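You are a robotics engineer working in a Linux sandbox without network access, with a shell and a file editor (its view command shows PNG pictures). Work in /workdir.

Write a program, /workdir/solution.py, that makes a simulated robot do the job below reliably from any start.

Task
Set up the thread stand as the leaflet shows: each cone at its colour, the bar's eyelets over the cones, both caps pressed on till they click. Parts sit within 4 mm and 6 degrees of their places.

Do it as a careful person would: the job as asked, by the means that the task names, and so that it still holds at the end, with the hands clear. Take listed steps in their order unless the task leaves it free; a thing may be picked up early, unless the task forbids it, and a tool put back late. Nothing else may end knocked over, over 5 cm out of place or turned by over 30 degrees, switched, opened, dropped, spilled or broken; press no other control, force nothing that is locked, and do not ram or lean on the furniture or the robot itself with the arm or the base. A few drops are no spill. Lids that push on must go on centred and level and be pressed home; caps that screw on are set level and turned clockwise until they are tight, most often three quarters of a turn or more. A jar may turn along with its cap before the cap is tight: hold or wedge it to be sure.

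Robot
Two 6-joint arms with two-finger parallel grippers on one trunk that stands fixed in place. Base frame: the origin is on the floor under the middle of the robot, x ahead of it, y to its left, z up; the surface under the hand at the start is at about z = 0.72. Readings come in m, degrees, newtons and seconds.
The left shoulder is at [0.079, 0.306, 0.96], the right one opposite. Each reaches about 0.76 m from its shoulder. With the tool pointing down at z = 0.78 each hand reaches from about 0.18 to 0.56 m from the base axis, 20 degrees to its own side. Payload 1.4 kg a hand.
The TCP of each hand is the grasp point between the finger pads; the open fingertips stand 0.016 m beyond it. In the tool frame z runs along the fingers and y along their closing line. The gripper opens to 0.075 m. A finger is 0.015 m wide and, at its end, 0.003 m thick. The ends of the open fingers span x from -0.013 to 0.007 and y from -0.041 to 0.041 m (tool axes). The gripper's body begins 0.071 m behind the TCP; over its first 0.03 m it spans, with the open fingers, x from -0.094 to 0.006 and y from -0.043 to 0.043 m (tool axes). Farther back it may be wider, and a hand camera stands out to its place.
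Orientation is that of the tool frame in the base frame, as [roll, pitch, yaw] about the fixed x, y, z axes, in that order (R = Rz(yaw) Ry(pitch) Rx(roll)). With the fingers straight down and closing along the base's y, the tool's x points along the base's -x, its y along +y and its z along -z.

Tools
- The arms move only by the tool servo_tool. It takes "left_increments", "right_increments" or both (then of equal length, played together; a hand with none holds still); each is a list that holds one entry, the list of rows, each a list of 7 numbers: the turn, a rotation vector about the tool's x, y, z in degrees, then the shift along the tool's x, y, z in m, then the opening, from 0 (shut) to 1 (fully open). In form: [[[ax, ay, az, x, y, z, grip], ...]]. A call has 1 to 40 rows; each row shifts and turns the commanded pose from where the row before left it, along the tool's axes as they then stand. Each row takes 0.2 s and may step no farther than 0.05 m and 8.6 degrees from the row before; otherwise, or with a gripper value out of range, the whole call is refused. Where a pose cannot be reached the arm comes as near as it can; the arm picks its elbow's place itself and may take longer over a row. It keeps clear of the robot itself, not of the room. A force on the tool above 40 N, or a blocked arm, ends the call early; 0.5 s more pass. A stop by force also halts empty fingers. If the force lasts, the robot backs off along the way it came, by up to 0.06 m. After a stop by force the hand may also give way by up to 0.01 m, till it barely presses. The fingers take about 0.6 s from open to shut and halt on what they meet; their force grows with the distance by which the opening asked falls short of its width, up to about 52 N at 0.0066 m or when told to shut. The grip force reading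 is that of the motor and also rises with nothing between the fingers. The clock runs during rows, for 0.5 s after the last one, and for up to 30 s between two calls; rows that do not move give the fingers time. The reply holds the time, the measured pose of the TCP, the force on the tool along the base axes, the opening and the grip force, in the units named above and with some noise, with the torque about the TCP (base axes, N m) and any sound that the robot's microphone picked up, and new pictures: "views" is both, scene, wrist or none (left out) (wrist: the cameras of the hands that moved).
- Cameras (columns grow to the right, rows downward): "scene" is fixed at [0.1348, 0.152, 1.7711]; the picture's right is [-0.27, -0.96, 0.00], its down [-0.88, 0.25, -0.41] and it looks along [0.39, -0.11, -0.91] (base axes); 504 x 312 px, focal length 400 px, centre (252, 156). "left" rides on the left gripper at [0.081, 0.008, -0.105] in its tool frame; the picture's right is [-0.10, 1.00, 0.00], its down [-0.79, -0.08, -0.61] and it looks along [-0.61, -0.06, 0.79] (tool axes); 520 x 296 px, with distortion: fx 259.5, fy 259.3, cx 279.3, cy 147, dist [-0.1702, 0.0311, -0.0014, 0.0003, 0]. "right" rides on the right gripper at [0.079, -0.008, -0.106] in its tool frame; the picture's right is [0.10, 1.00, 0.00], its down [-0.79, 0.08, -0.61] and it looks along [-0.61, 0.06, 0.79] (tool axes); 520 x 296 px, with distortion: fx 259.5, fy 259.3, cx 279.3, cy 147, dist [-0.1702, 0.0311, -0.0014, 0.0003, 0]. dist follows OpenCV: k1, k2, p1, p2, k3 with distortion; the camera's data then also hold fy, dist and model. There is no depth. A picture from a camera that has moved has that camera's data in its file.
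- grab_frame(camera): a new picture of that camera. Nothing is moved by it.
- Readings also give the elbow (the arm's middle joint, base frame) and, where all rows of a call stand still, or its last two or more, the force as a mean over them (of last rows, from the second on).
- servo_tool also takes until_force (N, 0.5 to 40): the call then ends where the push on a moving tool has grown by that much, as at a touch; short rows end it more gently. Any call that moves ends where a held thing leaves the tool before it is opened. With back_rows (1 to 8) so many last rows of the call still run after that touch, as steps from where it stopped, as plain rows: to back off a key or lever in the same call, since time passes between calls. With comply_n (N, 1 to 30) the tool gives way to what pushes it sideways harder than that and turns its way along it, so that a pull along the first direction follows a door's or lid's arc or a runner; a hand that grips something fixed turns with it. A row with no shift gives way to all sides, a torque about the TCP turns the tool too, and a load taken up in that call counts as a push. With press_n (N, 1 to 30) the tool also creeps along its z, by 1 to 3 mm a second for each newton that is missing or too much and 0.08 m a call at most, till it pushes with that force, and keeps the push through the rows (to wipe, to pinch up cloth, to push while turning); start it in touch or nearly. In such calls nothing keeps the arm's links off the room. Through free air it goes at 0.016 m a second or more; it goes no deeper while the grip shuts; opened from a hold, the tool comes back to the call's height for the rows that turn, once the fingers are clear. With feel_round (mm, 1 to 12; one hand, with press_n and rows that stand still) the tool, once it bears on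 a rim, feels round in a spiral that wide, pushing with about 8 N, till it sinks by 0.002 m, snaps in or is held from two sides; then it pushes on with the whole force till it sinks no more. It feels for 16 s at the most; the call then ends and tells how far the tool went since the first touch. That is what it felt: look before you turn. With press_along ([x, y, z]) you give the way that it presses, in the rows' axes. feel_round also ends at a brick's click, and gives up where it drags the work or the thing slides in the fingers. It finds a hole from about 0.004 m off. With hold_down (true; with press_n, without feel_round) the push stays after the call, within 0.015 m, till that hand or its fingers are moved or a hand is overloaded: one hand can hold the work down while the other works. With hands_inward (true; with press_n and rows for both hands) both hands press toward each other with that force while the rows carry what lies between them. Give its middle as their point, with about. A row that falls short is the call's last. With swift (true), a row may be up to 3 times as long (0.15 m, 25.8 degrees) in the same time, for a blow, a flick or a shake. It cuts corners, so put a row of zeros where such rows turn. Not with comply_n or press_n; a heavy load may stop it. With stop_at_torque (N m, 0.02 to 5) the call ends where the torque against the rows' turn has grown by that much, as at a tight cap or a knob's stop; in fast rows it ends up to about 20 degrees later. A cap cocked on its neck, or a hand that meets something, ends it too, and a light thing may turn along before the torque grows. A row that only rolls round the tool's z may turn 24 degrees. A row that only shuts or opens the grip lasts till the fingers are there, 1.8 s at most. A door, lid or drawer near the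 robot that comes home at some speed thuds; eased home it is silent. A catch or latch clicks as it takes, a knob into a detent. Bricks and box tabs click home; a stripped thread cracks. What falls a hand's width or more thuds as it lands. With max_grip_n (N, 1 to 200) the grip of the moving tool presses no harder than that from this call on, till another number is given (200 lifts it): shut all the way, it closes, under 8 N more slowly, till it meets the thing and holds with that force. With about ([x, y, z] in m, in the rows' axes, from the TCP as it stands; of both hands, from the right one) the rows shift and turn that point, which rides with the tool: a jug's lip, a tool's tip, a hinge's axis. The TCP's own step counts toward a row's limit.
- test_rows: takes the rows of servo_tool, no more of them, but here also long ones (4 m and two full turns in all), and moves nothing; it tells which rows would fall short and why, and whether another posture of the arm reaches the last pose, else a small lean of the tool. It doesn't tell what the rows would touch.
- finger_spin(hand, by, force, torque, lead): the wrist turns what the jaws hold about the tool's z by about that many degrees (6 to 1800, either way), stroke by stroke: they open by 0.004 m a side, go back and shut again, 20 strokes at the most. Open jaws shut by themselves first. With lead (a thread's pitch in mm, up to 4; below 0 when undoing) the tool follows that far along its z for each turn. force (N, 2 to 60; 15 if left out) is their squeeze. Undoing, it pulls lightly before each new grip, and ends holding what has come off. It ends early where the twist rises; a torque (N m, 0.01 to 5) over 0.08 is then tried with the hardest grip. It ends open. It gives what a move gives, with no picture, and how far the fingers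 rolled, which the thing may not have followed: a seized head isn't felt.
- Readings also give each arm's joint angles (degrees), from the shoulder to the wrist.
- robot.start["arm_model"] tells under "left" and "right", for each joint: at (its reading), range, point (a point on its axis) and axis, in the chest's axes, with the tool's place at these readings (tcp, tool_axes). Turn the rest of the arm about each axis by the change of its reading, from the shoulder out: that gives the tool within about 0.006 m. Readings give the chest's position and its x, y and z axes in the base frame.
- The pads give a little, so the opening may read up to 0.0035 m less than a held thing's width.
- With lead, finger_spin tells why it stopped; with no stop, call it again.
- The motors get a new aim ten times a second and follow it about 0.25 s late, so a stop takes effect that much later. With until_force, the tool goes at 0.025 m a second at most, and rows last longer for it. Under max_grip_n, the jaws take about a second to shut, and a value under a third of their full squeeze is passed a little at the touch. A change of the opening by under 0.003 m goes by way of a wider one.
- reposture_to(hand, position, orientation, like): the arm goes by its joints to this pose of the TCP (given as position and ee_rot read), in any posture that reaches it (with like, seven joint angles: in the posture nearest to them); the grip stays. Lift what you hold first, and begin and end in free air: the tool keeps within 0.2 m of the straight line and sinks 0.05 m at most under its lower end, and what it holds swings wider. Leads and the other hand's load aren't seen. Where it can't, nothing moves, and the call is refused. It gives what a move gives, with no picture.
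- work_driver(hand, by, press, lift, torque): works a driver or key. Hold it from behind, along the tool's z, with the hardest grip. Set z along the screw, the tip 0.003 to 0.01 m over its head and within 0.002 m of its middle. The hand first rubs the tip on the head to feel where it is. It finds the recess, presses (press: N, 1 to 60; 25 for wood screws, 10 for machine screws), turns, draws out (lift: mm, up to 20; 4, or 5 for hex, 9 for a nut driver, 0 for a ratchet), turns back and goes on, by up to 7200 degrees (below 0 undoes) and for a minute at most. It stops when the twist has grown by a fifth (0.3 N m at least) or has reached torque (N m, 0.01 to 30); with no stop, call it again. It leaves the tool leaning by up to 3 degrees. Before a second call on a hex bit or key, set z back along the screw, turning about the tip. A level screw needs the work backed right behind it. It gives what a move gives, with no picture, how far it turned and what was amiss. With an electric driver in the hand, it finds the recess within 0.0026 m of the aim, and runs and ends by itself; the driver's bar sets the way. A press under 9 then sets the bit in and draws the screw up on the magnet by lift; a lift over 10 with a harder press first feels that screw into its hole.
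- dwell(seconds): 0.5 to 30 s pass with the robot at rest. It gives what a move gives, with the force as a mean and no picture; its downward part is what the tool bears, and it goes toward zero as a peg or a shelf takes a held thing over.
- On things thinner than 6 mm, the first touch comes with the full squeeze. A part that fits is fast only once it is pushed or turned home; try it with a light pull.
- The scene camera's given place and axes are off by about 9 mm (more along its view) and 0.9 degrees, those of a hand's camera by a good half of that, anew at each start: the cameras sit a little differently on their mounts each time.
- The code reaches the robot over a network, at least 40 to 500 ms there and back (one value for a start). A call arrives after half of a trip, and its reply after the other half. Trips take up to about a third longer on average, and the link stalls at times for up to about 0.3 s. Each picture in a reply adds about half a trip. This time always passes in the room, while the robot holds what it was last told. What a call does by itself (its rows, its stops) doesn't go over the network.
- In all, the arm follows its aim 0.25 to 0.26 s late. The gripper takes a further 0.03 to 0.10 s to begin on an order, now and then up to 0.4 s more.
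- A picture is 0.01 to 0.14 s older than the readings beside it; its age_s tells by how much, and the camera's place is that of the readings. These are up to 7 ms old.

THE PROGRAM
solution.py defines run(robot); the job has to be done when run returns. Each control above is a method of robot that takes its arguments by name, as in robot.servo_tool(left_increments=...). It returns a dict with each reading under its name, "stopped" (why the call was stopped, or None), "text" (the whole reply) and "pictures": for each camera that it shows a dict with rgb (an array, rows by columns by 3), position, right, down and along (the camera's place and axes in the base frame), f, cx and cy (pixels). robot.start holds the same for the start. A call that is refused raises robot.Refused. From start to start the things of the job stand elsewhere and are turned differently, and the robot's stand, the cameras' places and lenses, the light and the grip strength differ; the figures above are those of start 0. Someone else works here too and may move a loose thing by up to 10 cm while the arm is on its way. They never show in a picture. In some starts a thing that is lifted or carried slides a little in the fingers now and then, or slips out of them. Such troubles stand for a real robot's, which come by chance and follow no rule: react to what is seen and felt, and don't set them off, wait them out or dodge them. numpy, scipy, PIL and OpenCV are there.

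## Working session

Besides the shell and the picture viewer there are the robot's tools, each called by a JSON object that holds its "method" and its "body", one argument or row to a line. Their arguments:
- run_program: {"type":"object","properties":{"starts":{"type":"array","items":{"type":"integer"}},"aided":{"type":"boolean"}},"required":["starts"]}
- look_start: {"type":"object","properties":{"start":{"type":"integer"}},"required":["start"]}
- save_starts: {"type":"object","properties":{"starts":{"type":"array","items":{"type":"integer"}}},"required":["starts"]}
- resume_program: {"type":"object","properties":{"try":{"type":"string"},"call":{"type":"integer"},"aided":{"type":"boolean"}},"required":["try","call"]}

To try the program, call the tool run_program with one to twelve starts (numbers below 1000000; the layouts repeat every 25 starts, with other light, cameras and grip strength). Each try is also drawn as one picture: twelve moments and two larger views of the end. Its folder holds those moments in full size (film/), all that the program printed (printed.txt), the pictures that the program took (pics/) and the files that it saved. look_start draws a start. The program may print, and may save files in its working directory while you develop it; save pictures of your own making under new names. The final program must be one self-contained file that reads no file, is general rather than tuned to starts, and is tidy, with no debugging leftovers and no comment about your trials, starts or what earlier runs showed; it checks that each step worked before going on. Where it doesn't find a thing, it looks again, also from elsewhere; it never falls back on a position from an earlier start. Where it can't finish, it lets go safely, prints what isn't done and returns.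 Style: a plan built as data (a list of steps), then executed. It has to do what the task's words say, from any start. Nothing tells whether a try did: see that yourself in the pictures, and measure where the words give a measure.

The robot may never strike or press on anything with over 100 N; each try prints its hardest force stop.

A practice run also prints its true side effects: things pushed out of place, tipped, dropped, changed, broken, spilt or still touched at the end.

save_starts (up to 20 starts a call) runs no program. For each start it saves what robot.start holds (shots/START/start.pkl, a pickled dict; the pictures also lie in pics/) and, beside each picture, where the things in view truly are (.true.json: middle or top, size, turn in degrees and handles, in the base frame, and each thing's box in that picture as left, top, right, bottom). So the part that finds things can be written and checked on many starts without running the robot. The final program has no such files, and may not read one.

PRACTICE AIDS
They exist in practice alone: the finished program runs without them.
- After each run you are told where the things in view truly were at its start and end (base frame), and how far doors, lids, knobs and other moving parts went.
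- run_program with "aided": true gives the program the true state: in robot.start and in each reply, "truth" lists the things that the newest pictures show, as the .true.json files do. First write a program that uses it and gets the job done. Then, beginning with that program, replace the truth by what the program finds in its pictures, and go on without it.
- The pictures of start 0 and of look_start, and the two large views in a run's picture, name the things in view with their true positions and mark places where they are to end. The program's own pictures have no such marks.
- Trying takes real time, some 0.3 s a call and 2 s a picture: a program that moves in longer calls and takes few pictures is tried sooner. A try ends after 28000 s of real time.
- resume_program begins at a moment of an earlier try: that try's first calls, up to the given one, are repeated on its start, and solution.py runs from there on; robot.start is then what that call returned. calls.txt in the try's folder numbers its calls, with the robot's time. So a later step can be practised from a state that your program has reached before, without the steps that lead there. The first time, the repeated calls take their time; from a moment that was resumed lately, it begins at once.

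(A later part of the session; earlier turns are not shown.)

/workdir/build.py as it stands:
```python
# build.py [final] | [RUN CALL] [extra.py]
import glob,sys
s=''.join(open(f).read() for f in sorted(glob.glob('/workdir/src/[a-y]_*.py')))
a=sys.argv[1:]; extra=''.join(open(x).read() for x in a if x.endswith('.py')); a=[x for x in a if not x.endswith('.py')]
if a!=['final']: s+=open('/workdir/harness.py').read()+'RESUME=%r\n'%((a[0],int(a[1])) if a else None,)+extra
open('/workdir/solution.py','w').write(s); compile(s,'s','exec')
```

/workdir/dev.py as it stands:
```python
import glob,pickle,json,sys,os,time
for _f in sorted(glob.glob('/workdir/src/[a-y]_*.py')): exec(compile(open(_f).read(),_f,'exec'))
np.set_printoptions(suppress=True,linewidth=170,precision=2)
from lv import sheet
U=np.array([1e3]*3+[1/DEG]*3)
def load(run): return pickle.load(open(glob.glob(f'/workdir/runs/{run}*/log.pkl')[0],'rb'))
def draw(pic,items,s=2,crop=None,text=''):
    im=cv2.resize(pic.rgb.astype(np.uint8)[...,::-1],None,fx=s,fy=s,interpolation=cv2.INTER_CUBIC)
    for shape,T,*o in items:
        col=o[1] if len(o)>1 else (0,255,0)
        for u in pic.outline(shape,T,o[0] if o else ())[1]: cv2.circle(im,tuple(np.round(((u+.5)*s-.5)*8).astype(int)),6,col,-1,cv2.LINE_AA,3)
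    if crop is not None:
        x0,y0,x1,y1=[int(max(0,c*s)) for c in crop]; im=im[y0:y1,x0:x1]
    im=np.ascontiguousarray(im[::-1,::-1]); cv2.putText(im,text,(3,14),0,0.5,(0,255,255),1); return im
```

```bash
cd /workdir; cat src/e_scene.py
```

```text
# ---------------------------------------------------------------- the scene, kept up by looking

WANTED = {'pad': 4, 'holder': 4, **dict.fromkeys(CONES, 1), 'rack': 1, 'mast': 2, 'bar': 1, 'cap': 2}
FIXTURES = ('leaflet', 'walls')
TRUNK_FRONT = 0.168
BATCH = 400
MODEL_DOUBT = spread(0.2, 0.08)


def on_table(shape, pose, mm, askew=0.0):
    """The doubt about a thing that rests within so many mm of a pose, and so many degrees off the level."""
    carry = adjoint(inverse(pose) @ shift(apply(pose, shape.middle)))
    return carry @ spread(np.array([mm, mm, 0.15 + askew / 2]),
                          np.array([0.1 + askew, 0.1 + askew, mm * MM / DEG / max(shape.size, 0.03)])) @ carry.T


class Scene:
    def __init__(self, start):
        self.belief = Belief()
        self.arms = [Arm(side, start, self.belief) for side in ('right', 'left')]
        self.base = self.leaflet = None
        self.things = []
        self.threads = np.zeros((len(SPINDLES), len(THREADS)))
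        self.leaflet_votes = -100 * np.abs(place_of(LEAFLET_PLACES)[:, Y])
        self.astray = set()  # kinds of which one may lie anywhere and anyhow
        self.leads = {}  # for a kind that has gone missing, where it was last
        self.nooks = {}  # for a kind, the parents and poses into which one may have dropped
        self.letdowns = []  # poses of a hand at which something went wrong
        self.album = []  # the last pictures since anything has moved, with their cameras
        for arm in self.arms:
            self.find_fingers(arm, Picture(start['pictures'][arm.side]))

    def add(self, kind, parent, local, doubt):
        self.things.append(self.belief.add(Thing(kind, parent, local), doubt))
        return self.things[-1]

    def remove(self, thing):
        for child in [other for other in self.things if other.parent is thing]:
            self.remove(child)
        self.things.remove(thing)
        self.belief.remove(thing)

    def lose(self, thing):
        """Takes out a thing that isn't where it was believed to be."""
        if thing in self.things:
            if thing.sightings > 1:
                self.astray.add(thing.kind)
                self.album.clear()
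            self.leads[thing.kind] = thing.middle
            self.remove(thing)

    def loose(self, kind=None):
        return [thing for thing in self.things if thing.kind in ((kind,) if kind else WANTED)
                and thing.seat is None and not isinstance(thing.parent, Arm)]

    def count(self, kind):
        doubted = [thing for thing in self.loose(kind) if thing.misses]
        return sum(thing.kind == kind for thing in self.things) - len(doubted)

    def lacking(self):
        return [kind for kind, count in WANTED.items() if self.count(kind) < count]

    def other(self, arm):
        return self.arms[arm is self.arms[0]]

    # -------- known things

    def take(self, origin, member, fit, gate=25):
        """Feeds a fit to the filter unless it is too far from what is expected."""
        soften = np.linalg.inv(np.eye(6) + fit.weight @ MODEL_DOUBT)
        if self.belief.surprise(origin, member, fit.pose, soften @ fit.weight) > gate:
            return False
        self.belief.absorb(origin, member, fit.pose, soften @ fit.weight, soften @ fit.pull)
        return True

    def find_fingers(self, arm, picture):
        """The fingers' outline tells where the camera sits on the hand."""
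        doubt = self.belief.doubt_between(arm.camera, arm)
        fit = picture.search(fingers_shape(arm.opening), inverse(arm.camera.local), doubt, draws=4000, tries=6)
        arm.knows_camera = fit.score > 0.7 and self.take(arm.camera, arm, fit)

    def blockers(self, camera, shape=None, pose=None, without=None):
        """What may hide a shape at this pose in the camera's frame."""
        back, other = inverse(camera.pose), self.other(camera.parent)
        found = [(thing.shape, back @ thing.pose, 1.5 * MM) for thing in self.things if thing is not without]
        found.append((hand_shape(round(other.opening, 3)), back @ other.pose, 2 * MM))
        if shape is None:
            return found
        middle = apply(pose, shape.middle)

        def in_line(blocker, at, _):
            centre = apply(at, blocker.middle)
            share = np.clip(centre @ middle / (middle @ middle), 0, 1)
            return norm(centre - share * middle) < blocker.size + shape.size

        return [blocker for blocker in found if in_line(*blocker)]

    def in_sight(self, arm, eye, points):
        """Which of the points the arm's camera would see from there."""
        back = shift(-eye) @ arm.camera.pose
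        return Picture.unblocked(points - eye, [(shape, back @ pose, 0) for shape, pose, _ in self.blockers(arm.camera)])

    def track(self, picture, camera, thing, shifts):
        """Fits one known thing, which may have shifted by any of these doubts.

        True if it is there, False if it isn't, None if the picture can't tell.
        """
        shape, pose = thing.shape, inverse(camera.pose) @ thing.pose
        middle = apply(pose, shape.middle)
        if middle[2] + shape.size < 0.02 or norm(middle) > 0.62:
            return None
        blockers = self.blockers(camera, shape, pose, thing)
        points, _, normals = picture.outline(shape, pose, blockers)
        if len(points) < 14:
            return None
        slopes, share = picture.slopes(pose, points, normals), len(points) / len(shape.edges(place_of(inverse(pose)))[0])

        def match(doubt):
            blur = np.sqrt(((slopes @ doubt) * slopes).sum(1).mean())
            if blur < 1.6:
                return picture.fit(shape, pose, doubt, blockers, slack=2.5 * blur), blur
            draws = int(min(40000, 300 + 40 * blur ** 2))
            return picture.search(shape, pose, doubt, blockers, draws=draws, tries=3 if blur < 8 else 10), blur

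        doubt, shifted = self.belief.doubt_between(camera, thing), None
        fit, blur = match(doubt)
        if blur > 2.5 and share < 0.3:
            return None
        for more in shifts:
            if fit.score < 0.85:
                rival, rival_blur = match(doubt + more)
                self.note(thing, rival, rival_blur, -1)
                if rival.score > max(fit.score + 0.08, 0.66) and merit(rival) > merit(fit) + 2:
                    fit, blur, shifted = rival, rival_blur, more
        self.note(thing, fit, blur, share)
        if fit.score > (0.55 if blur < 2.5 else 0.62) and fit.count >= 12:
            if shifted is None and self.take(camera, thing, fit):
                return True
            if shifts:
                self.belief.loosen(thing, shifts[0] if shifted is None else shifted)
                if self.take(camera, thing, fit):
                    return True
        return False if share > 0.55 or (shifts and len(points) > 30) else None

    def note(self, *args):
        pass

    def see(self, arm, data, hunt=(), focus=None, shifts=()):
        """Takes in one picture, and looks for things that lack or are of the kinds to hunt. Returns track's verdicts."""
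        picture, camera = Picture(data), arm.camera
        if not arm.knows_camera:
            self.find_fingers(arm, picture)
        picture.mask_gripper(inverse(camera.local), arm.opening)
        if self.base is None and not self.find_base(picture, camera):
            return {}
        known = [thing for thing in self.things if thing.kind not in FIXTURES]
        known.sort(key=lambda thing: (thing is not self.base, bool(thing.misses), thing is focus, thing.parent is None))
        verdicts = {thing: self.track(picture, camera, thing, shifts if thing is focus else ()) for thing in known}
        seen = [thing for thing in known if verdicts[thing]]
        for thing, verdict in verdicts.items():
            if verdict:
                thing.sightings, thing.misses = thing.sightings + 1, 0
                self.belief.loosen(thing, spread(np.array([0.05, 0.05, 0.0]), 0) * (thing is not self.base))
            elif verdict is False and seen and thing not in [other.parent for other in seen]:
                thing.misses += 1
        for thing in self.loose():
            if thing.misses > min(1, thing.sightings - 1):
                self.lose(thing)
        camera.sightings += len(seen)
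        if camera.sightings and self.find_tint(picture, camera, self.base.pose):
            if verdicts[self.base]:
                self.read_labels(picture, camera)
                self.place_leaflet(picture, camera)
            for kind in WANTED:
                if kind in self.lacking() or (kind in hunt and kind not in (*OBLONG, 'mast')):
                    verdicts.update(dict.fromkeys(self.find(picture, camera, kind), True))
        self.album = [] if arm.held else self.album[-5:] + [(picture, Thing('camera', None, camera.pose))]
        return verdicts

    # -------- new things

    def find_tint(self, picture, camera, base):
        """The table's colour in this picture, against which other colours are told."""
        grid = np.mgrid[-0.17:0.27:0.015, -0.47:0.38:0.015, 0:1].reshape(3, -1).T
        grid = grid[(grid[:, 0] < -0.06) | (np.abs(grid[:, 1]) > 0.23)]
        rows, columns, ok = picture.cells(picture.pixels(apply(inverse(camera.pose) @ base, grid)))
        features = picture.features()[rows[ok], columns[ok]]
        features = features[features[:, 2] > np.percentile(features[:, 2], 70) - 0.12] if len(features) else features
        if len(features) >= 20:
            picture.tint = np.median(features, 0)
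        return picture.tint is not None

    def find_base(self, picture, camera):
        guess = shift((0.5, 0.02, TABLE))
        if not self.find_tint(picture, camera, guess):
            return False
        base = self.add('base', None, guess, spread(np.array([55, 55, 0.05]), np.array([0.02, 0.02, 3])))
        expected, doubt = inverse(camera.pose) @ guess, self.belief.doubt_between(camera, base)
        steps = np.random.default_rng(1).multivariate_normal(np.zeros(6), doubt, 60000, method='eigh')
        poses = expected @ from_twist(steps)
        colour, share = picture.colour_scores(base.shape, poses)
        poses = poses[np.argsort(-colour * (share > 0.4))[:1500]]
        order = np.argsort(-picture.edge_scores(base.shape, poses[0], poses, 9))
        fit = max((picture.search(base.shape, expected, doubt, start=pose, within=doubt / 80, tries=2)
                   for pose in poses[order[:8]]), key=merit)
        if fit.score < 0.66 or fit.count < 150 or not self.take(camera, base, fit):
            self.remove(base)
            return False
        self.base = base
        self.leaflet = self.add('leaflet', base, LEAFLET_PLACES[len(LEAFLET_PLACES) // 2], spread(0, 0))
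        self.add('walls', base, np.eye(4), spread(0, 0))
        return True

    def read_labels(self, picture, camera):
        """Gathers votes on which colour each spindle's label has."""
        points = apply(inverse(camera.pose) @ self.base.pose, self.base.shape.probes[1][1])
        rows, columns, ok = picture.cells(picture.pixels(points))
        ok &= picture.unblocked(points, self.blockers(camera, without=self.base))
        for i, colour in enumerate(THREADS):
            self.threads[:, i] += (picture.colour_map(colour)[rows, columns] * ok).reshape(len(SPINDLES), -1).sum(1)

    def place_leaflet(self, picture, camera):
        """Gathers votes on where the leaflet's two sides are."""
        back, blockers = inverse(camera.pose), self.blockers(camera, without=self.leaflet)
        poses = back @ self.base.pose @ LEAFLET_PLACES
        self.leaflet_votes += picture.step_scores(self.leaflet.shape, back @ self.leaflet.pose, poses, blockers)
        self.leaflet.local = LEAFLET_PLACES[self.leaflet_votes.argmax()]

    def label_cones(self):
        """The cone that belongs on each spindle."""
        order = max(itertools.permutations(range(len(THREADS))),
                    key=lambda order: self.threads[range(len(order)), order].sum())
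        return [CONES[i] for i in order]

    def free_spots(self, step, rim, gap, ignore=()):
        """Places on the table, this far inside its rim and this far from all things."""
        low, high = TABLE_TOP[0] + rim, TABLE_TOP[1] - rim
        spots = apply(self.base.pose, np.mgrid[low[0]:high[0]:step, low[1]:high[1]:step, 0:1].reshape(3, -1).T)
        return spots[self.distance(spots + 5 * MM * UP, ignore, within=2 * gap) > gap]

    def plate_spots(self, step):
        """Places on the stand's plate, and just beyond its rim, where nothing stands."""
        low, high = PLATE_AREA
        spots = apply(self.base.pose, np.mgrid[low[0]:high[0]:step, low[1]:high[1]:step, PLATE * MM:1].reshape(3, -1).T)
        return spots[self.distance(spots + 9 * MM * UP) > 6 * MM]

    def on_plate(self, thing):
        place = apply(inverse(self.base.pose), thing.middle)[:2]
        return ((PLATE_AREA[0] < place) & (place < PLATE_AREA[1])).all()

    def guesses(self, picture, camera, kind, stance, spots):
        """Poses in this stance at which the picture shows the kind's colour, their edge scores, and groups of like ones."""
        shape, back, blockers = SHAPES[kind], inverse(camera.pose), self.blockers(camera)
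        sectors = np.zeros((1, 1))
        if kind in OBLONG or 0.1 < lean(stance) < 3:
            colour, points = shape.probes[0]
            rows, columns, ok = picture.cells(picture.pixels(apply(back, spots + apply(stance, points.mean(0))[2] * UP)))
            spots = spots[picture.colour_map(colour)[rows, columns] * ok > 0.5]
            sectors = np.arange(0, 180 if kind in RACKS[::2] else 360, 4 if shape.size > 0.06 else 10) * DEG
            sectors = sectors.reshape(-1, 5 if shape.size > 0.06 else 3)
        tiles, found = spots[:, :2] // 0.08, [(np.zeros((0, 4, 4)), np.zeros(0), np.zeros(0))]
        for tile, yaws in itertools.product(np.unique(tiles, axis=0), sectors):
            here = spots[(tiles == tile).all(1)]
            facing = bearing(here[0] - place_of(camera.pose))
            poses = (shift(here)[:, None] @ turn(Z, facing + yaws) @ stance).reshape(-1, 4, 4)
            colour, share = picture.colour_scores(shape, back @ poses)
            poses = poses[(colour > 0.65) & (share > 0.5)]
            if len(poses):
                scores = picture.edge_scores(shape, back @ poses[len(poses) // 2], back @ poses, 5)
                found.append((poses[scores > 0.1], scores[scores > 0.1], np.full((scores > 0.1).sum(), yaws[0])))
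        poses, scores, groups = map(np.concatenate, zip(*found))
        best = np.argsort(-scores)[:4000]
        colour, share = picture.colour_scores(shape, back @ poses[best], blockers)
        best = best[(colour > 0.65) & (share > 0.5)]
        return poses[best], scores[best], groups[best] + 100 * lean(stance)

    def find(self, picture, camera, kind):
        """Looks for things of this kind that aren't known yet."""
        nooks = self.nooks.get(kind, []) + [(rack, shift(np.array(seat) * MM)) for rack in self.loose('rack')
                                            for seat in RACK_SEATS if kind == 'mast']
        found = [self.confirm(picture, camera, kind, parent, [local], [spread(np.array([1, 1, 2]), np.array([1, 1, 0.3]))])
                 for parent, local in nooks if parent in self.things]
        astray = kind in self.astray and kind != 'rack'
        if astray or kind != 'mast':
            found += self.comb(picture, camera, kind, astray)
        return [thing for thing in found if thing]

    def comb(self, picture, camera, kind, astray):
        """Looks over the table; for a thing that is astray also over the plate, and in all its stances."""
        most, single, found = WANTED[kind] + 3, kind in OBLONG, []
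        if kind == 'rack':
            kind = RACKS[max(0, WANTED['mast'] - self.count('mast'))]
        shape, spots = SHAPES[kind], self.free_spots(5 * MM, 0, 6 * MM)
        spots = np.r_[spots, self.plate_spots(5 * MM)] if astray else spots
        spots = spots[norm(spots - place_of(camera.pose), axis=1) < 0.58]
        stances = STANCES[kind] + SLANTS.get(kind, []) if astray else STANCES[kind][:1]
        poses, scores, groups = map(np.concatenate, zip(*[self.guesses(picture, camera, kind, stance, spots)
                                                          for stance in stances]))
        middles = apply(poses, shape.middle)
        for _ in range(most):
            if not len(scores) or scores.max() < 0.12 or (single and found):
                break
            away = norm(middles - middles[scores.argmax()], axis=1)
            near = np.flatnonzero((away < 0.012 + 0.3 * shape.size) & (scores > 0.5 * scores.max()))
            near = near[np.argsort(-scores[near])]
            rivals = poses[near[np.sort(np.unique(groups[near], return_index=True)[1])][:12 if astray else 3]]
            for askew in (0, 8) if astray else (0,):
                thing = self.confirm(picture, camera, kind, None, rivals, [on_table(shape, pose, 6, askew) for pose in rivals])
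                if thing:
                    found.append(thing)
                    break
            scores[away < (0.03 if thing else 0.012)] = -1
        return found

    def credible(self, shape, pose, doubt):
        """Whether there is room for the shape at this pose, and none of the last pictures shows the place empty."""
        hull = apply(pose, shape.hull)
        if min(self.distance(hull).min(), hull[:, Z].min() - TABLE) < -6 * MM:
            return False
        for picture, camera in self.album:
            expected = inverse(camera.pose) @ pose
            fit = picture.search(shape, expected, doubt / 4 + spread(1, 0), self.blockers(camera, shape, expected), draws=200)
            if fit.count > 0.35 * len(shape.edges(place_of(inverse(fit.pose)))[0]) and fit.score < 0.6:
                return False
        return True

    def confirm(self, picture, camera, kind, parent, rivals, doubts):
        """Adds a thing near the best of the rival poses if its outline and its colour are both there."""
        shape, best, best_score = SHAPES[kind], None, 0.68
        view, slopes = self.belief.relative(parent, camera)
        alike = [(thing.shape, inverse(camera.pose) @ thing.pose, 0) for thing in self.things if thing.kind == kind]
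        for local, doubt in zip(rivals, doubts):
            expected = inverse(view) @ local
            blockers, carried = self.blockers(camera, shape, expected), adjoint(inverse(expected)) @ slopes
            fit = picture.search(shape, expected, doubt + carried @ self.belief.doubt @ carried.T, blockers, draws=400)
            colour = picture.colour_scores(shape, fit.pose, blockers)[0]
            whole = len(shape.edges(place_of(inverse(fit.pose)))[0])
            probes = apply(fit.pose, shape.probes[0][1])
            apart = (self.distance(apply(camera.pose, probes), [parent]) > 0).mean()
            unexplained = picture.unblocked(3 * probes, alike).mean()
            self.note(Thing(kind, None, local), fit, -colour, fit.count / whole)
            plain = fit.count > 0.55 * whole and apart == 1 if parent is None else fit.count > 0.3 * whole and apart > 0.6
            score = fit.score - 0.04 * (lean(local) > 45 * DEG)
            if plain and colour > 0.65 and unexplained > 0.4 and score > best_score:
                if parent or kind not in self.astray or self.credible(shape, camera.pose @ fit.pose, doubt):
                    best, best_score = (fit, local, doubt), score
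        if best is None:
            return None
        thing = self.add(kind, parent, *best[1:])
        if not self.take(camera, thing, best[0]):
            self.remove(thing)
            return None
        thing.sightings = 1
        if kind in RACKS:
            thing.kind = 'rack'
            for seat in RACK_SEATS[:RACKS.index(kind)]:
                self.add('mast', thing, shift(np.array(seat) * MM), spread(0.7, np.array([1, 1, 0]))).sightings = 1
        return thing

    # -------- room to move

    def distance(self, points, ignore=(), within=0.06):
        """How far each point lies from all things; no more than within is told."""
        flat = points.reshape(-1, 3)
        least = np.full(len(flat), within)
        for thing in self.things:
            if thing not in ignore and not isinstance(thing.parent, Arm):
                local = apply(inverse(thing.pose), flat)
                near = ((local > thing.shape.low - within) & (local < thing.shape.high + within)).all(1)
                if near.any():
                    least[near] = np.minimum(least[near], thing.shape.distance(local[near]))
        return least.reshape(points.shape[:-1])

    def clearance(self, arm, q, opening, ignore=(), load=None, alone=False):
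        """The least gap round the arm at these joints, with the load's points in its hand; alone, the other arm rests."""
        if len(q) > BATCH:
            return np.concatenate([self.clearance(arm, q[i:i + BATCH], opening, ignore, load, alone)
                                   for i in range(0, len(q), BATCH)])
        frames = arm.true_frames(q)
        balls, radii = arm_balls(frames, opening)
        gaps = np.minimum(self.distance(balls, ignore) - radii, over_table(balls[..., Z], radii))
        own, other = arm_balls(frames)[0], arm_balls(self.other(arm).rest if alone else self.other(arm).frames)
        apart = norm(own[:, :, None] - other[0], axis=3) - other[1][:, None] - other[1]
        as_read = apply(arm.root @ forward(q)[:, 6], COARSE_HAND[:, :3])
        trunk = np.maximum(as_read[..., X] - TRUNK_FRONT, as_read[..., Z] - 0.9) - COARSE_HAND[:, 3]
        least = np.min([gaps.min(1), apart.min((1, 2)) - 0.035, trunk.min(1)], 0)
        if load is not None:
            points = apply(frames[:, 6], load)
            least = np.minimum(least, np.minimum(self.distance(points, ignore), points[..., 2] - TABLE).min(1))
        return least


def over_table(heights, radii):
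    """The gaps to the table of balls at these heights; the fingers, whose balls are points, may graze it."""
    height = heights - radii - TABLE
    return np.where(radii > 0, height + 2 * MM, np.where(height > 0, height + 12 * MM, 12 * MM + 12 * height))


def arm_balls(frames, opening=None):
    """Middles and radii of balls that fill the hand and the forearm; a few coarse ones if no opening is told."""
    hand = COARSE_HAND if opening is None else hand_balls(round(opening, 3))
    elbow, wrist = frames[..., 2:3, :3, 3], frames[..., 3:4, :3, 3]
    forearm = wrist + (elbow - wrist) * np.linspace(0, 1, 5)[:, None]
    return np.concatenate([apply(frames[..., 6, :, :], hand[:, :3]), forearm], -2), np.r_[hand[:, 3], [0.04] * 5]
```

```bash
cd /workdir; cat src/a_geom.py src/d_belief.py
```

```text
"""Sets up the thread stand with two arms, by eye and by touch.

One Kalman filter holds the places of all things and the errors of both arms; it is fed by
fitting the outlines of the things to the hand cameras' pictures. The plan is a list of steps,
each of which brings one part to its seat and looks whether it sits there.
"""
import contextlib
import functools
import itertools
from collections import namedtuple

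import cv2
import numpy as np
from scipy.spatial.transform import Rotation

MM = 1e-3
DEG = np.pi / 180
TABLE = 0.72
X, Y, Z = 0, 1, 2
UP = np.array([0.0, 0.0, 1.0])
norm = np.linalg.norm


# ---------------------------------------------------------------- poses (4 x 4, also in stacks)

def shift(p):
    p = np.asarray(p, float)
    pose = np.tile(np.eye(4), p.shape[:-1] + (1, 1))
    pose[..., :3, 3] = p
    return pose


def turn(axis, angle):
    angle = np.asarray(angle, float)
    pose = np.tile(np.eye(4), angle.shape + (1, 1))
    i, j = (axis + 1) % 3, (axis + 2) % 3
    pose[..., i, i] = pose[..., j, j] = np.cos(angle)
    pose[..., j, i] = np.sin(angle)
    pose[..., i, j] = -np.sin(angle)
    return pose


def from_twist(step):
    """The pose for a shift and a rotation vector."""
    step = np.asarray(step, float)
    pose = shift(step[..., :3])
    pose[..., :3, :3] = Rotation.from_rotvec(step[..., 3:]).as_matrix()
    return pose


def to_twist(pose):
    return np.r_[pose[:3, 3], Rotation.from_matrix(pose[:3, :3]).as_rotvec()]


def inverse(pose):
    out = pose.copy()
    out[..., :3, :3] = np.swapaxes(pose[..., :3, :3], -1, -2)
    out[..., :3, 3:] = -out[..., :3, :3] @ pose[..., :3, 3:]
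    return out


def apply(pose, points):
    points = np.asarray(points, float)
    if points.ndim == 1:
        return pose[..., :3, :3] @ points + pose[..., :3, 3]
    return points @ np.swapaxes(pose[..., :3, :3], -1, -2) + pose[..., None, :3, 3]


def adjoint(pose):
    """Carries a small twist from the pose's own axes to those of its parent."""
    out = np.zeros((6, 6))
    out[:3, :3] = out[3:, 3:] = pose[:3, :3]
    out[:3, 3:] = np.cross(pose[:3, 3], pose[:3, :3].T).T
    return out


def spread(mm, degrees):
    """The covariance of a pose with these standard deviations along and about its axes."""
    return np.diag(np.r_[np.ones(3) * mm * MM, np.ones(3) * degrees * DEG] ** 2)


def place_of(pose):
    return pose[..., :3, 3]


def heading(pose):
    return np.arctan2(pose[..., 1, 0], pose[..., 0, 0])


def bearing(vector):
    return np.arctan2(vector[..., 1], vector[..., 0])


def wrapped(angle):
    return (angle + np.pi) % (2 * np.pi) - np.pi


def lean(pose):
    return np.arccos(np.clip(pose[..., 2, 2], -1, 1))


def lies(pose):
    return np.abs(pose[..., 2, 2]) < 0.7


def raised(pose, height):
    return shift(np.multiply.outer(height, UP)) @ pose


def circle(middle, radius):
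    angles = np.arange(8) * np.pi / 4
    return middle + radius * np.c_[np.cos(angles), np.sin(angles), 0 * angles]


def pointing(azimuth, tilt):
    """Fingers down, then leant by tilt toward the azimuth."""
    return turn(Z, azimuth) @ turn(Y, np.pi - np.asarray(tilt))


# ---------------------------------------------------------------- the arm's kinematics

AXES = (Z, Y, Y, Y, X, Z)
LINKS = shift([(0, 0, 0), (0.02, 0, 0), (0, 0, 0.264), (0, 0, 0.2522), (0, 0, 0.074), (0, 0, 0)])
FLANGE = shift((0.044, 0, 0.16635))
LIMITS = np.array([(-130, -80, 14, -68, -80, -112), (130, 110, 152, 96, 80, 112)]) * DEG


def forward(q):
    """The frames of the six joints and of the tool, from the arm's root."""
    frames, pose = [], np.eye(4)
    for i, axis in enumerate(AXES):
        pose = pose @ LINKS[i] @ turn(axis, q[..., i])
        frames.append(pose)
    return np.stack(frames + [pose @ FLANGE], -3)


def backward(tool):
    """Joint angles for a tool pose given from the arm's root; a stretched elbow if too far."""
    wrist = place_of(tool @ inverse(FLANGE))
    yaw = bearing(wrist)
    rest = turn(Z, -yaw) @ tool
    pitch = np.arctan2(rest[..., 0, 2], rest[..., 2, 2])
    upper, fore, hand = LINKS[2:5, 2, 3]
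    out = np.hypot(wrist[..., 0], wrist[..., 1]) - LINKS[1, 0, 3] - hand * np.sin(pitch)
    up = wrist[..., 2] - hand * np.cos(pitch)
    elbow = np.arccos(np.clip((out ** 2 + up ** 2 - upper ** 2 - fore ** 2) / (2 * upper * fore), -1, 1))
    shoulder = np.arctan2(out, up) - np.arctan2(fore * np.sin(elbow), upper + fore * np.cos(elbow))
    return np.stack([yaw, shoulder, elbow, wrapped(pitch - shoulder - elbow),
                     -np.arcsin(np.clip(rest[..., 1, 2], -1, 1)),
                     np.arctan2(rest[..., 1, 0], rest[..., 1, 1])], -1)


def jacobian(frames):
    """The tool's twist, in its own axes, for each joint's turn."""
    local = inverse(frames[6]) @ frames[:6]
    axes = local[np.arange(6), :3, AXES]
    return np.r_[np.cross(place_of(local), axes).T, axes.T]


def weight_torques(frames):
    """About what each joint bears of the arm's own weight, in N m."""
    p = place_of(frames)
    middles = np.stack([(p[..., 1, :] + p[..., 2, :]) / 2, (p[..., 2, :] + p[..., 3, :]) / 2,
                        p[..., 4, :], apply(frames[..., 6, :, :], (-0.03, 0, -0.1))], -2)
    weights = 9.81 * np.array([1.3, 1.0, 0.6, 0.7]) * (np.array([1, 2, 3, 5]) >= np.arange(6)[:, None])
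    levers = weights @ middles - weights.sum(1)[:, None] * p[..., :6, :]
    axes = np.stack([frames[..., i, :3, axis] for i, axis in enumerate(AXES)], -2)
    return (np.cross(UP, levers) * axes).sum(-1)


# ---------------------------------------------------------------- what the robot believes

class Belief:
    """A Kalman filter over a tree of poses. Doubts are twists in each pose's own axes."""

    def __init__(self):
        self.doubt = np.zeros((0, 0))
        self.members = []

    def add(self, member, doubt):
        member.slots = len(self.doubt) + np.arange(len(doubt))
        self.doubt = np.pad(self.doubt, (0, len(doubt)))
        self.members.append(member)
        self.loosen(member, doubt)
        return member

    def remove(self, member):
        self.members.remove(member)
        self.doubt = np.delete(np.delete(self.doubt, member.slots, 0), member.slots, 1)
        for other in self.members:
            other.slots = other.slots - len(member.slots) * (other.slots > member.slots[0])

    def loosen(self, member, doubt):
        self.doubt[np.ix_(member.slots, member.slots)] += doubt

    def fade(self, slots, keep, doubt):
        """Keeps only a share of what is known about these slots, and adds new doubt."""
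        self.doubt[slots] *= keep
        self.doubt[:, slots] *= keep
        self.doubt[np.ix_(slots, slots)] += doubt

    def reset(self, thing, parent, local, doubt):
        thing.parent, thing.local = parent, local
        self.fade(thing.slots, 0, doubt)

    def slopes(self, member):
        out = np.zeros((6, len(self.doubt)))
        if member is not None:
            if member.parent is not None:
                out = adjoint(inverse(member.local)) @ self.slopes(member.parent)
            out[:, member.slots] += member.own_slopes()
        return out

    def relative(self, origin, member):
        """The member's pose as seen from origin (None is the room), and its slopes over the state."""
        pose = member.pose if origin is None else inverse(origin.pose) @ member.pose
        return pose, self.slopes(member) - adjoint(inverse(pose)) @ self.slopes(origin)

    def doubt_between(self, origin, member):
        slopes = self.relative(origin, member)[1]
        return slopes @ self.doubt @ slopes.T

    def attach(self, thing, parent):
        """From now on the thing rides with this parent."""
        local, slopes = self.relative(parent, thing)
        change = np.eye(len(self.doubt))
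        change[thing.slots] = slopes
        self.doubt = change @ self.doubt @ change.T
        thing.parent, thing.local = parent, local

    def spin(self, thing, angle):
        """Turns the frame of a round thing about its axis, which changes nothing."""
        change = np.eye(len(self.doubt))
        change[np.ix_(thing.slots, thing.slots)] = adjoint(turn(Z, -angle))
        self.doubt = change @ self.doubt @ change.T
        thing.local = thing.local @ turn(Z, angle)

    def surprise(self, origin, member, measured, weight):
        """The squared distance, in standard deviations, of a measured pose from the expected one."""
        pose, slopes = self.relative(origin, member)
        off = to_twist(inverse(pose) @ measured)
        return off @ np.linalg.solve(np.eye(6) + weight @ slopes @ self.doubt @ slopes.T, weight @ off)

    def absorb(self, origin, member, measured, weight, pull=np.zeros(6)):
        """Takes in a measured pose of the member, with its inverse covariance."""
        total = np.zeros(len(self.doubt))
        for _ in range(4):
            pose, slopes = self.relative(origin, member)
            off = to_twist(inverse(pose) @ measured) + slopes @ total
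            linked = self.doubt @ slopes.T
            gain = linked @ np.linalg.inv(np.eye(6) + weight @ slopes @ linked)
            step = gain @ (weight @ off + pull) - total
            total += step
            for other in self.members:
                other.correct(step[other.slots])
            if np.abs(step).max() < 2e-3:
                break
        self.doubt -= gain @ weight @ linked.T
        self.doubt = (self.doubt + self.doubt.T) / 2


class Thing:
    """Anything with a pose: a part, the stand, a camera."""

    def __init__(self, kind, parent, local):
        self.kind, self.parent, self.local = kind, parent, local
        self.seat = None
        self.sightings = self.misses = self.tries = 0

    @property
    def shape(self):
        return SHAPES[self.kind]

    @property
    def pose(self):
        return self.local if self.parent is None else self.parent.pose @ self.local

    @property
    def middle(self):
        return apply(self.pose, self.shape.middle)

    @staticmethod
    def own_slopes():
        return np.eye(6)

    def correct(self, step):
        self.local = self.local @ from_twist(step)


FRICTION = np.array([0.28, 0.8, 0.6, 0.6, 0.48, 0.33]) * DEG
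PLAY = np.array([3.0, 0.8, 0.5, 0.2, 1.9, 1.1]) * 1e-3
USUAL = np.array([0, 35, 60, 50, 0, 0]) * DEG
REST = np.array([8, -12, 95, 82, 0, 0]) * DEG
DRIFT = np.array([0.06, 0.07, 0.1, 0.12, 0.1, 0.1]) * DEG
STRETCHED = 30 * DEG  # with the elbow bent less than this, the joints trail more and settle slowly
FLEX = 0.08  # what share of a joint's strain bends the link beyond it


class Arm:
    """One arm: its readings, and the errors that lie between them and the fingers' true pose.

    The errors are, six of each: the joints' zeros, gains, sag and play, a drift that is
    forgotten as the arm moves, the pose of the arm's root and that of the fingers.
    """

    parent = None

    def __init__(self, side, start, belief):
        self.side, self.belief = side, belief
        model = start['arm_model'][side]
        self.root = shift(np.add(start['chest position'], (*model['point'][0][:2], model['point'][1][2])))
        self.errors = np.zeros(42)
        self.errors[18:24] = -PLAY
        widths = np.r_[[0.04] * 6, [0.008] * 6, [0.005] * 6, [0.0006] * 6, DRIFT]
        belief.add(self, np.diag(np.r_[widths ** 2, np.diag(spread(7, 1.2)), np.diag(spread(1.5, 0.4))]))
        self.slack, self.strain = np.zeros(6), np.zeros(6)
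        self.q = self.joints_in(start)
        self.command = self.q.copy()
        self.opening = start[side + '_opening']
        self.lead = np.array([-FRICTION, FRICTION])
        self.grip = 1.0
        self.adrift = True
        self.held = self.hold = None
        self.refresh()
        self.rest = self.true_frames(REST * (np.sign(self.root[1, 3]), 1, 1, 1, 1, 1))
        picture = start['pictures'][side]
        mount = shift(picture['position'])
        mount[:3, :3] = Rotation.from_matrix(np.c_[picture['right'], picture['down'], picture['along']]).as_matrix()
        self.camera = belief.add(Thing('camera', self, inverse(self.read_pose(start)) @ mount), spread(6, 0.6))

    def read_pose(self, reply):
        pose = shift(reply[self.side + '_position'])
        pose[:3, :3] = Rotation.from_euler('xyz', reply[self.side + '_ee_rot'], degrees=True).as_matrix()
        return pose

    def joints_in(self, reply):
        """The joint angles, made finer than they are read by way of the tool's position."""
        q = np.radians(reply[self.side + '_joint angles'])[[0, 1, 3, 4, 5, 6]] + np.radians([0, 0, -13.77, 13.79, -90, 0])
        q = q * (-1, 1, 1, 1, -1, -1) if self.side == 'left' else q
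        frames = forward(q)
        off = to_twist(inverse(self.root @ frames[6]) @ self.read_pose(reply)) * (7, 7, 7, 1, 1, 1)
        slopes = jacobian(frames) * np.c_[[7, 7, 7, 1, 1, 1]]
        return q + np.linalg.solve(slopes.T @ slopes + np.eye(6), slopes.T @ off)

    @staticmethod
    def bends(q, slack):
        return np.stack(np.broadcast_arrays(1.0, q - USUAL, weight_torques(forward(q)), slack, 1.0), -2)

    def true_frames(self, q, slack=0.0):
        bent = q + (self.bends(q, slack) * self.errors[:30].reshape(5, 6)).sum(-2)
        frames = self.root @ from_twist(self.errors[30:36]) @ forward(bent)
        frames[..., 6, :, :] = frames[..., 6, :, :] @ from_twist(self.errors[36:])
        return frames

    def joints_for(self, pose, slack=0.0):
        """The readings at which the fingers truly stand at the pose, and how far inside their limits."""
        bent = backward(inverse(self.root @ from_twist(self.errors[30:36])) @ pose @ inverse(from_twist(self.errors[36:])))
        q = bent
        for _ in range(2):
            q = bent - (self.bends(q, slack) * self.errors[:30].reshape(5, 6)).sum(-2)
        room = np.minimum(q - LIMITS[0], LIMITS[1] - q).min(-1)
        return q, np.where(bent[..., 2] > 0, room, -1.0)

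    def refresh(self):
        self.frames = self.true_frames(self.q - FLEX * self.strain, self.slack)
        self.pose = self.frames[6]

    def own_slopes(self):
        joints = jacobian(self.frames)
        root = adjoint(inverse(self.pose) @ self.root @ from_twist(self.errors[30:36]))
        return np.concatenate([joints * row for row in self.bends(self.q, self.slack)] + [root, np.eye(6)], 1)

    def correct(self, step):
        self.errors += step
        self.refresh()

    def follow(self, reply, commands=()):
        """Takes in the readings after these commands: on which side of its play each joint lies, and
        its strain, which is its lag beyond what friction explains."""
        q, motor, last = self.joints_in(reply), self.q, self.q
        for command in commands:
            motor = np.clip(motor, command - FRICTION, command + FRICTION)
            stop = np.where(np.abs(motor - q) > 0.35 * DEG, motor, last)
            self.slack, last = np.clip(self.slack + (stop - last) / PLAY, -1, 1), stop
        lag = commands[-1] - q if len(commands) else np.zeros(6)
        bound = 2.5 * FRICTION * (1 + (STRETCHED / 1.5 / max(q[2], LIMITS[0, 2])) ** 4)
        strain = lag - np.clip(lag, -bound, bound)
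        self.slack = np.where(strain, np.sign(strain), np.clip(self.slack + (q - last) / PLAY, -1, 1))
        way = norm(q - self.q) + 10 * norm(strain - self.strain)
        keep = np.exp(-(way + 0.01 * (way > 0.1 * DEG)) / 0.4)
        self.errors[24:30] *= keep
        self.belief.fade(self.slots[24:30], keep, np.diag(DRIFT ** 2 + (2 * FLEX * norm(strain)) ** 2) * (1 - keep ** 2))
        self.q, self.strain, self.opening = q, strain, reply[self.side + '_opening']
        self.refresh()
```

```bash
cd /workdir; tail -25 runs/025_start109/out.txt | cut -c1-220; ls runs/025_start109/ck; python build.py 025_start109 136; wc -l solution.py
```

```text
261 opening 19.099999999999998
263 held True [-0.03  0.11  0.07  0.4  -0.01  0.  ]
264 aim [ 1.81 -0.9   7.6 ] 0.7 deg
265 aim [ 0.99  0.55 -8.48] 0.2 deg
266 held True [-0.06  0.06  0.04  0.28 -0.1   0.  ]
266 engage [ 0.27 -0.32 -7.22]
267 lower [-0.63  0.    3.85]
268 TEXT heard: snap
268 press 8 [602.82 143.07 911.02] [-0.4, -1.2, 9.4]
271 seated True [ 0.01 -0.04  0.95  0.1  -0.01  0.  ]
271 CHECKPOINT t=999 real=2467
271 == ('cap', 1) direct right (0, 0, 10) cost 0.56 tilt 45 [ 0.38 -0.36  0.72] lean 0
274 grasp off [ 3.08 -2.42 -1.33] strain 0.0
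275 grasp off [ 0.1   0.3  -0.49] strain 0.0
276 opening 18.3
278 held True [ 0.24  0.04  0.28  0.03 -0.01  0.  ]
279 aim [-1.39 -0.9  -8.14] 1.1 deg
280 aim [ 0.8  -0.72  0.34] 0.5 deg
281 held True [-0.02  0.02  0.07  0.09  0.13  0.  ]
281 engage [ 0.12  1.09 -6.86]
282 lower [ 3.46 -0.52  2.94]
283 TEXT heard: snap
283 press 8 [606.35  -6.42 910.28] [1.4, 2.0, 9.1]
286 seated True [ 0.05 -0.11  1.2  -0.    0.    0.  ]
287 END real=2548
107.pkl
125.pkl
136.pkl
141.pkl
144.pkl
147.pkl
15.pkl
157.pkl
168.pkl
178.pkl
214.pkl
227.pkl
237.pkl
247.pkl
258.pkl
271.pkl
28.pkl
38.pkl
44.pkl
57.pkl
69.pkl
72.pkl
76.pkl
78.pkl
82.pkl
97.pkl
2286 solution.py
```

```bash
cd /workdir; grep -n "==\|MISHAP\|STOPPED\|CHECK\|DROP" runs/025_start109/out.txt | cut -c1-200; cat runs/025_start109/printed.txt | tail; cat sm.py
```

```text
11:15 CHECKPOINT t=49 real=115
12:15 == ('pad', 0) direct left (0, 0, 7.8) cost 0.55 tilt 40 [ 0.53 -0.14  0.72] lean 0
24:28 CHECKPOINT t=93 real=221
25:28 == ('pad', 1) direct right (0, 0, 7.8) cost 0.47 tilt 45 [ 0.45 -0.25  0.72] lean 0
28:36 FORCED DROP pad 0.79 [-53.71  -6.97 102.53]
30:36 MISHAP the held thing left the tool
31:38 CHECKPOINT t=122 real=279
36:44 CHECKPOINT t=144 real=323
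37:44 == ('pad', 1) direct right (0, 0, 7.8) cost 0.52 tilt 45 [ 0.7  -0.25  0.72] lean 0
50:57 CHECKPOINT t=185 real=420
51:57 == ('pad', 2) direct right (0, 0, 7.8) cost 0.80 tilt 45 [ 0.53 -0.4   0.72] lean 0
63:69 CHECKPOINT t=228 real=531
64:69 == ('pad', 3) direct right (0, 0, 7.8) cost 2.14 tilt 45 [0.48 0.05 0.73] lean 25
67:72 MISHAP the pad is not where it was
68:72 CHECKPOINT t=252 real=589
74:76 CHECKPOINT t=275 real=641
75:76 == ('pad', 3) direct right (0, 0, 7.8) cost 1.52 tilt 57 [0.48 0.04 0.73] lean 25
77:78 MISHAP the pad is not where it was
78:78 CHECKPOINT t=289 real=675
83:82 CHECKPOINT t=311 real=723
84:82 == ('pad', 3) direct left (0, 0, 7.8) cost 1.65 tilt 35 [0.48 0.04 0.73] lean 25
100:97 CHECKPOINT t=366 real=855
101:97 == ('holder', 0) direct left (0, 0, 17) cost 0.30 tilt 30 [ 0.45 -0.14  0.72] lean 0
110:107 CHECKPOINT t=396 real=925
111:107 == ('holder', 1) direct right (0, 0, 17) cost 0.15 tilt 45 [ 0.48 -0.33  0.72] lean 0
129:125 CHECKPOINT t=452 real=1064
130:125 == ('holder', 2) direct right (0, 0, 17) cost 0.38 tilt 50 [ 0.46 -0.4   0.72] lean 0
140:136 CHECKPOINT t=490 real=1147
141:136 == ('holder', 3) ('relay', array([ 0.74, -0.35,  0.72]), np.float64(0.07749663491833766)) right (0, 0, 22) cost 1.50 tilt 60 [ 0.78 -0.36  0.72] lean 0
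143:139 STOPPED stopped in row 2 (right hand): the held thing left the tool; the commanded pose is now the measured one
144:139 MISHAP stopped in row 2 (right hand): the held thing left the tool; the commanded pose is now the measured one
146:141 CHECKPOINT t=537 real=1306
147:141 == ('holder', 3) ('relay', array([ 0.74, -0.35,  0.72]), np.float64(0.10729833319701358)) right (0, 0, 22) cost 1.74 tilt 60 [ 0.78 -0.36  0.72] lean 0
148:144 MISHAP the way to the holder is not free
149:144 CHECKPOINT t=574 real=1441
154:147 CHECKPOINT t=618 real=1635
156:147 CHECKPOINT t=618 real=1735
157:147 == ('cone', 2) direct left (0, 0, 60) cost 0.04 tilt 30 [0.45 0.24 0.72] lean 0
166:157 CHECKPOINT t=676 real=1829
167:157 == ('cone', 1) direct left (0, 0, 60) cost 0.01 tilt 25 [0.45 0.43 0.72] lean 0
177:168 CHECKPOINT t=711 real=1899
178:168 == ('cone', 0) direct left (0, 0, 60) cost 0.01 tilt 25 [0.43 0.33 0.72] lean 0
187:178 CHECKPOINT t=740 real=1961
188:178 == ('mast', 0) direct left (0, 0, 148) cost 0.04 tilt 55 [0.72 0.35 0.72] lean 0
192:186 FORCED DROP mast 1.00 [60.56 77.87 65.74]
206:200 STOPPED stopped in row 6 (left hand): the arm was blocked; the commanded pose is now the measured one
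219:214 CHECKPOINT t=820 real=2138
220:214 == ('mast', 1) direct left (0, 0, 148) cost 0.16 tilt 68 [0.75 0.42 0.72] lean 1
233:227 CHECKPOINT t=858 real=2222
234:227 == ('bar', 0) direct left (-31, 37.5, 7.6) cost 0.55 tilt 35 [0.46 0.07 0.72] lean 0
243:237 CHECKPOINT t=887 real=2283
244:237 == ('cap', 0) direct left (0, 0, 10) cost 0.76 tilt 48 [ 0.54 -0.18  0.72] lean 0
249:245 FORCED DROP cap 0.33 [ -85.39 -177.86  164.42]
251:245 MISHAP the held thing left the tool
252:247 CHECKPOINT t=916 real=2325
262:258 CHECKPOINT t=964 real=2403
263:258 == ('cap', 0) direct left (0, 0, 10) cost 0.35 tilt 35 [ 0.48 -0.12  0.72] lean 0
275:271 CHECKPOINT t=999 real=2467
276:271 == ('cap', 1) direct right (0, 0, 10) cost 0.56 tilt 45 [ 0.38 -0.36  0.72] lean 0
STUCK no holder is in sight and in reach
# sm.py RUN... : short summary of out.txt
import sys,glob,re
for a in sys.argv[1:]:
  for d in sorted(glob.glob(f'/workdir/runs/{a}*')):
    L=open(d+'/out.txt').read().split('\n'); print('#####',d.split('/')[-1],L[-2]); cur=None; out=[]
    for l in L:
        w=l.split(' ',2)
        if len(w)<2: continue
        k=w[1]
        if k=='==':
            m=re.match(r"(\d+) == \('(\w+)', (\d)\) (\S+).* (right|left) (\(.*\)) cost (\S+) tilt (\d+)",l)
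            out.append(f"\n{m[1]} {m[2]}{m[3]} {m[5][0]} {'' if m[4]=='direct' else 'RELAY '}c{m[7]} t{m[8]} "+(l[l.index('lean'):]+' ' if not l.endswith(('lean 0','lean 1')) else ''))
        elif k in('grasp','aim','engage','lower','press'): out.append(k[0])
        elif k=='held':
            v=[float(x) for x in re.findall(r'-?\d+\.?\d*(?:e-?\d+)?',l.split('[')[1])]
            if 'True' not in l or max(map(abs,v))>1.5: out.append(' {'+l+'} ')
        elif k=='seated':
            v=[float(x) for x in re.findall(r'-?\d+\.?\d*(?:e-?\d+)?',l.split('[')[1])]
            if 'True' not in l or max(map(abs,v))>1.6: out.append(' {'+l+'} ')
        elif k in('CHECKPOINT','opening','view','END'): pass
        elif 'snap' in l: out.append('*')
        else: out.append(' {'+l[:200]+'} ')
    s=''.join(out).split('\n'); print(' | '.join(x for x in s if x))
```

{"method": "resume_program", "body": {
  "try": "025_start109",
  "call": 136
}}

```text
start 109: the program ran to its end; ended at 676 s after 18 calls; force stops 0; side effects: none; picture: runs/026_start109/film.png
truly, at the start (base frame, m): cone pad middle [0.535, -0.139, 0.724], turned -65.0 degrees; cone holder middle [0.486, -0.331, 0.735], turned -167.0 degrees; thread cone middle [0.436, 0.327, 0.767], turned 113.0 degrees; cone pad middle [0.543, -0.399, 0.724], turned -49.0 degrees; cone holder middle [0.79, -0.354, 0.735], turned -28.0 degrees; thread cone middle [0.458, 0.432, 0.767], turned 102.0 degrees; cone pad middle [0.708, -0.249, 0.724], turned 44.0 degrees; cone holder middle [0.456, -0.141, 0.735], turned -168.0 degrees; thread cone middle [0.457, 0.245, 0.767], turned 115.0 degrees; cone pad middle [0.455, -0.253, 0.724], turned 3.0 degrees; cone holder middle [0.465, -0.394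, 0.735], turned 22.0 degrees; thread cone middle [0.635, 0.387, 0.767], turned -130.0 degrees; mast middle [0.759, 0.42, 0.817], turned -25.0 degrees; mast middle [0.729, 0.355, 0.817], turned -25.0 degrees; guide bar middle [0.444, 0.07, 0.726], turned -90.0 degrees; mast cap middle [0.394, -0.354, 0.728], turned 66.0 degrees
truly, at the end (base frame, m): cone pad middle [0.557, 0.182, 0.738], turned -27.0 degrees; cone holder middle [0.557, 0.107, 0.757], turned -121.0 degrees; thread cone middle [0.436, 0.327, 0.767], turned 113.0 degrees; cone pad middle [0.557, 0.032, 0.738], turned 49.0 degrees; cone holder middle [0.805, -0.329, 0.735], turned -58.0 degrees; thread cone middle [0.458, 0.432, 0.767], turned 102.0 degrees; cone pad middle [0.557, 0.108, 0.738], turned 60.0 degrees; cone holder middle [0.557, 0.182, 0.757], turned -132.0 degrees; thread cone middle [0.457, 0.245, 0.767], turned 115.0 degrees; cone pad middle [0.557, -0.042, 0.738], turned 16.0 degrees; cone holder middle [0.557, 0.032, 0.757], turned 109.0 degrees; thread cone middle [0.635, 0.387, 0.767], turned -130.0 degrees; mast middle [0.759, 0.42, 0.817], turned -25.0 degrees; mast middle [0.729, 0.355, 0.817], turned -25.0 degrees; guide bar middle [0.443, 0.07, 0.726], turned -90.0 degrees; mast cap middle [0.394, -0.354, 0.728], turned 66.0 degrees
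Stopped, as no holder is in sight and in reach. Not done: holder 4, cone 4, cone 3, cone 2, cone 1, mast 1, mast 2, bar 1, cap 1, cap 2.
```

```bash
cd /workdir; cat runs/026_start109/out.txt | cut -c1-220; cat rl.py; ls runs/026_start109 runs/026_start109/*; cat ov.py | head -30
```

```text
136 CHECKPOINT t=490 real=0
136 == ('holder', 3) ('relay', array([ 0.74, -0.35,  0.72]), np.float64(0.07749663491833766)) right (0, 0, 23) cost 2.13 tilt 60 [ 0.78 -0.36  0.72] lean 0
138 grasp off [0.12 0.8  2.72] strain 0.0
139 grasp off [-0.15 -0.13 10.18] strain 0.0
139 MISHAP the way to the holder is not free
139 CHECKPOINT t=535 real=123
139 seek holder [ 0.79 -0.36  0.73]
140 look at [ 0.79 -0.36  0.74] right 0 [ 0.51 -0.33  0.92]
141 look at [ 0.78 -0.36  0.73] right -30 [ 0.62 -0.31  0.78]
142 found True [(array([ 0.78, -0.36,  0.74]), np.float64(0.026501081418838255), np.int64(2))]
142 CHECKPOINT t=580 real=250
142 == ('holder', 3) ('relay', array([ 0.74, -0.35,  0.72]), np.float64(0.026501081418838255)) right (0, 0, 23) cost 3.14 tilt 60 [ 0.78 -0.36  0.72] lean 0
144 grasp off [-1.08  1.01 -0.2 ] strain 0.0
145 opening 31.2
146 STOPPED stopped in row 3 (right hand): the held thing left the tool; the commanded pose is now the measured one
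146 MISHAP stopped in row 3 (right hand): the held thing left the tool; the commanded pose is now the measured one
149 CHECKPOINT t=631 real=387
149 seek holder [ 0.79 -0.33  0.74]
152 look at [ 0.79 -0.33  0.74] right 0 [ 0.52 -0.32  0.93]
153 look at [ 0.8  -0.33  0.73] right -30 [ 0.6  -0.25  0.79]
154 found True [(array([ 0.8 , -0.33,  0.74]), np.float64(0.004971514999798149), np.int64(2))]
154 CHECKPOINT t=676 real=507
154 END real=565
# rl.py RUN n... : readings of calls
import pickle,sys,glob,numpy as np
L=pickle.load(open(glob.glob(f'/workdir/runs/{sys.argv[1]}*/log.pkl')[0],'rb'))
first=int(open(glob.glob(f'/workdir/runs/{sys.argv[1]}*/out.txt')[0]).read().strip().split('\n')[-1].split()[0])-len(L)+1
known=('time','left_','right_','chest','left joints','right joints')
for a in sys.argv[2:]:
    lo,*hi=a.split('-')
    for i in range(int(lo),int((hi or [lo])[0])+1):
        n,k,r=L[i-first]; s=[x[:-11] for x in k if x.endswith('_increments')][0]
        print(i,'t=%.1f'%r['time'],s,len(k[s+'_increments'][0]),'rows',{x:y for x,y in k.items() if 'incr' not in x},r[s+'_position'],r[s+'_joint angles'],'F',r.get(s+'_mean force',r[s+'_wrist_force']),'op',r[s+'_opening'],r[s+'_gripper_force'],[l for l in r['text'].split('\n') if not l.startswith(known)])
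runs/026_start109/calls.txt
runs/026_start109/film.png
runs/026_start109/log.pkl
runs/026_start109/out.txt
runs/026_start109/printed.txt
runs/026_start109/solution.py
runs/026_start109/views.pkl

runs/026_start109:
calls.txt
ck
film
film.png
log.pkl
out.txt
pics
printed.txt
solution.py
views.pkl

runs/026_start109/ck:
136.pkl
139.pkl
142.pkl
149.pkl
154.pkl

runs/026_start109/film:
00_0s.png
01_29s.png
02_65s.png
03_88s.png
04_113s.png
05_150s.png
06_180s.png
07_245s.png
08_320s.png
09_401s.png
10_526s.png
11_676s.png

runs/026_start109/pics:
175_right.json
175_right.png
176_right.json
176_right.png
178_right.json
178_right.png
179_right.json
179_right.png
180_right.json
180_right.png
182_right.json
182_right.png
184_right.json
184_right.png
186_right.json
186_right.png
191_right.json
191_right.png
195_right.json
195_right.png
196_right.json
196_right.png
# ov.py RUN scale cols n[@x0,y0,x1,y1] ... : pictures with the believed outlines (green ok, red miss, blue unknown)
exec(open("/workdir/dev.py").read())
def views(run): return pickle.load(open(glob.glob(f'/workdir/runs/{run}*/views.pkl')[0],'rb'))
def vpic(v):
    p=Picture(v['data']); p.mask_gripper(inverse(v['mount']),v['opening']); back=inverse(v['camera'])
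    T=[(SHAPES[k],back@P,1.5*MM) for k,P,*_ in v['things'] if k!='trunk']
    return p,[(k,T[i][1],[t for j,t in enumerate(T) if j!=i],ok,held,seat) for i,(k,P,ok,held,seat) in enumerate([t for t in v['things'] if t[0]!='trunk']) if k not in FIXTURES]
if __name__=='__main__':
    V=views(sys.argv[1]); ims=[]
    for a in sys.argv[4:]:
        n,*c=a.split('@'); v=[v for v in V if v['n']<=int(n)][-1]; p,I=vpic(v); crop=None
        if c: x0,y0,x1,y1=map(int,c[0].split(',')); crop=(520-x1,296-y1,520-x0,296-y0)
        ims.append(draw(p,[(SHAPES[k],T,bl,{True:(0,255,0),False:(0,0,255),None:(255,128,0)}[ok]) for k,T,bl,ok,*_ in I],float(sys.argv[2]),crop,f"{v['n']} {v['side']}"))
    sheet(ims,int(sys.argv[3]))
```

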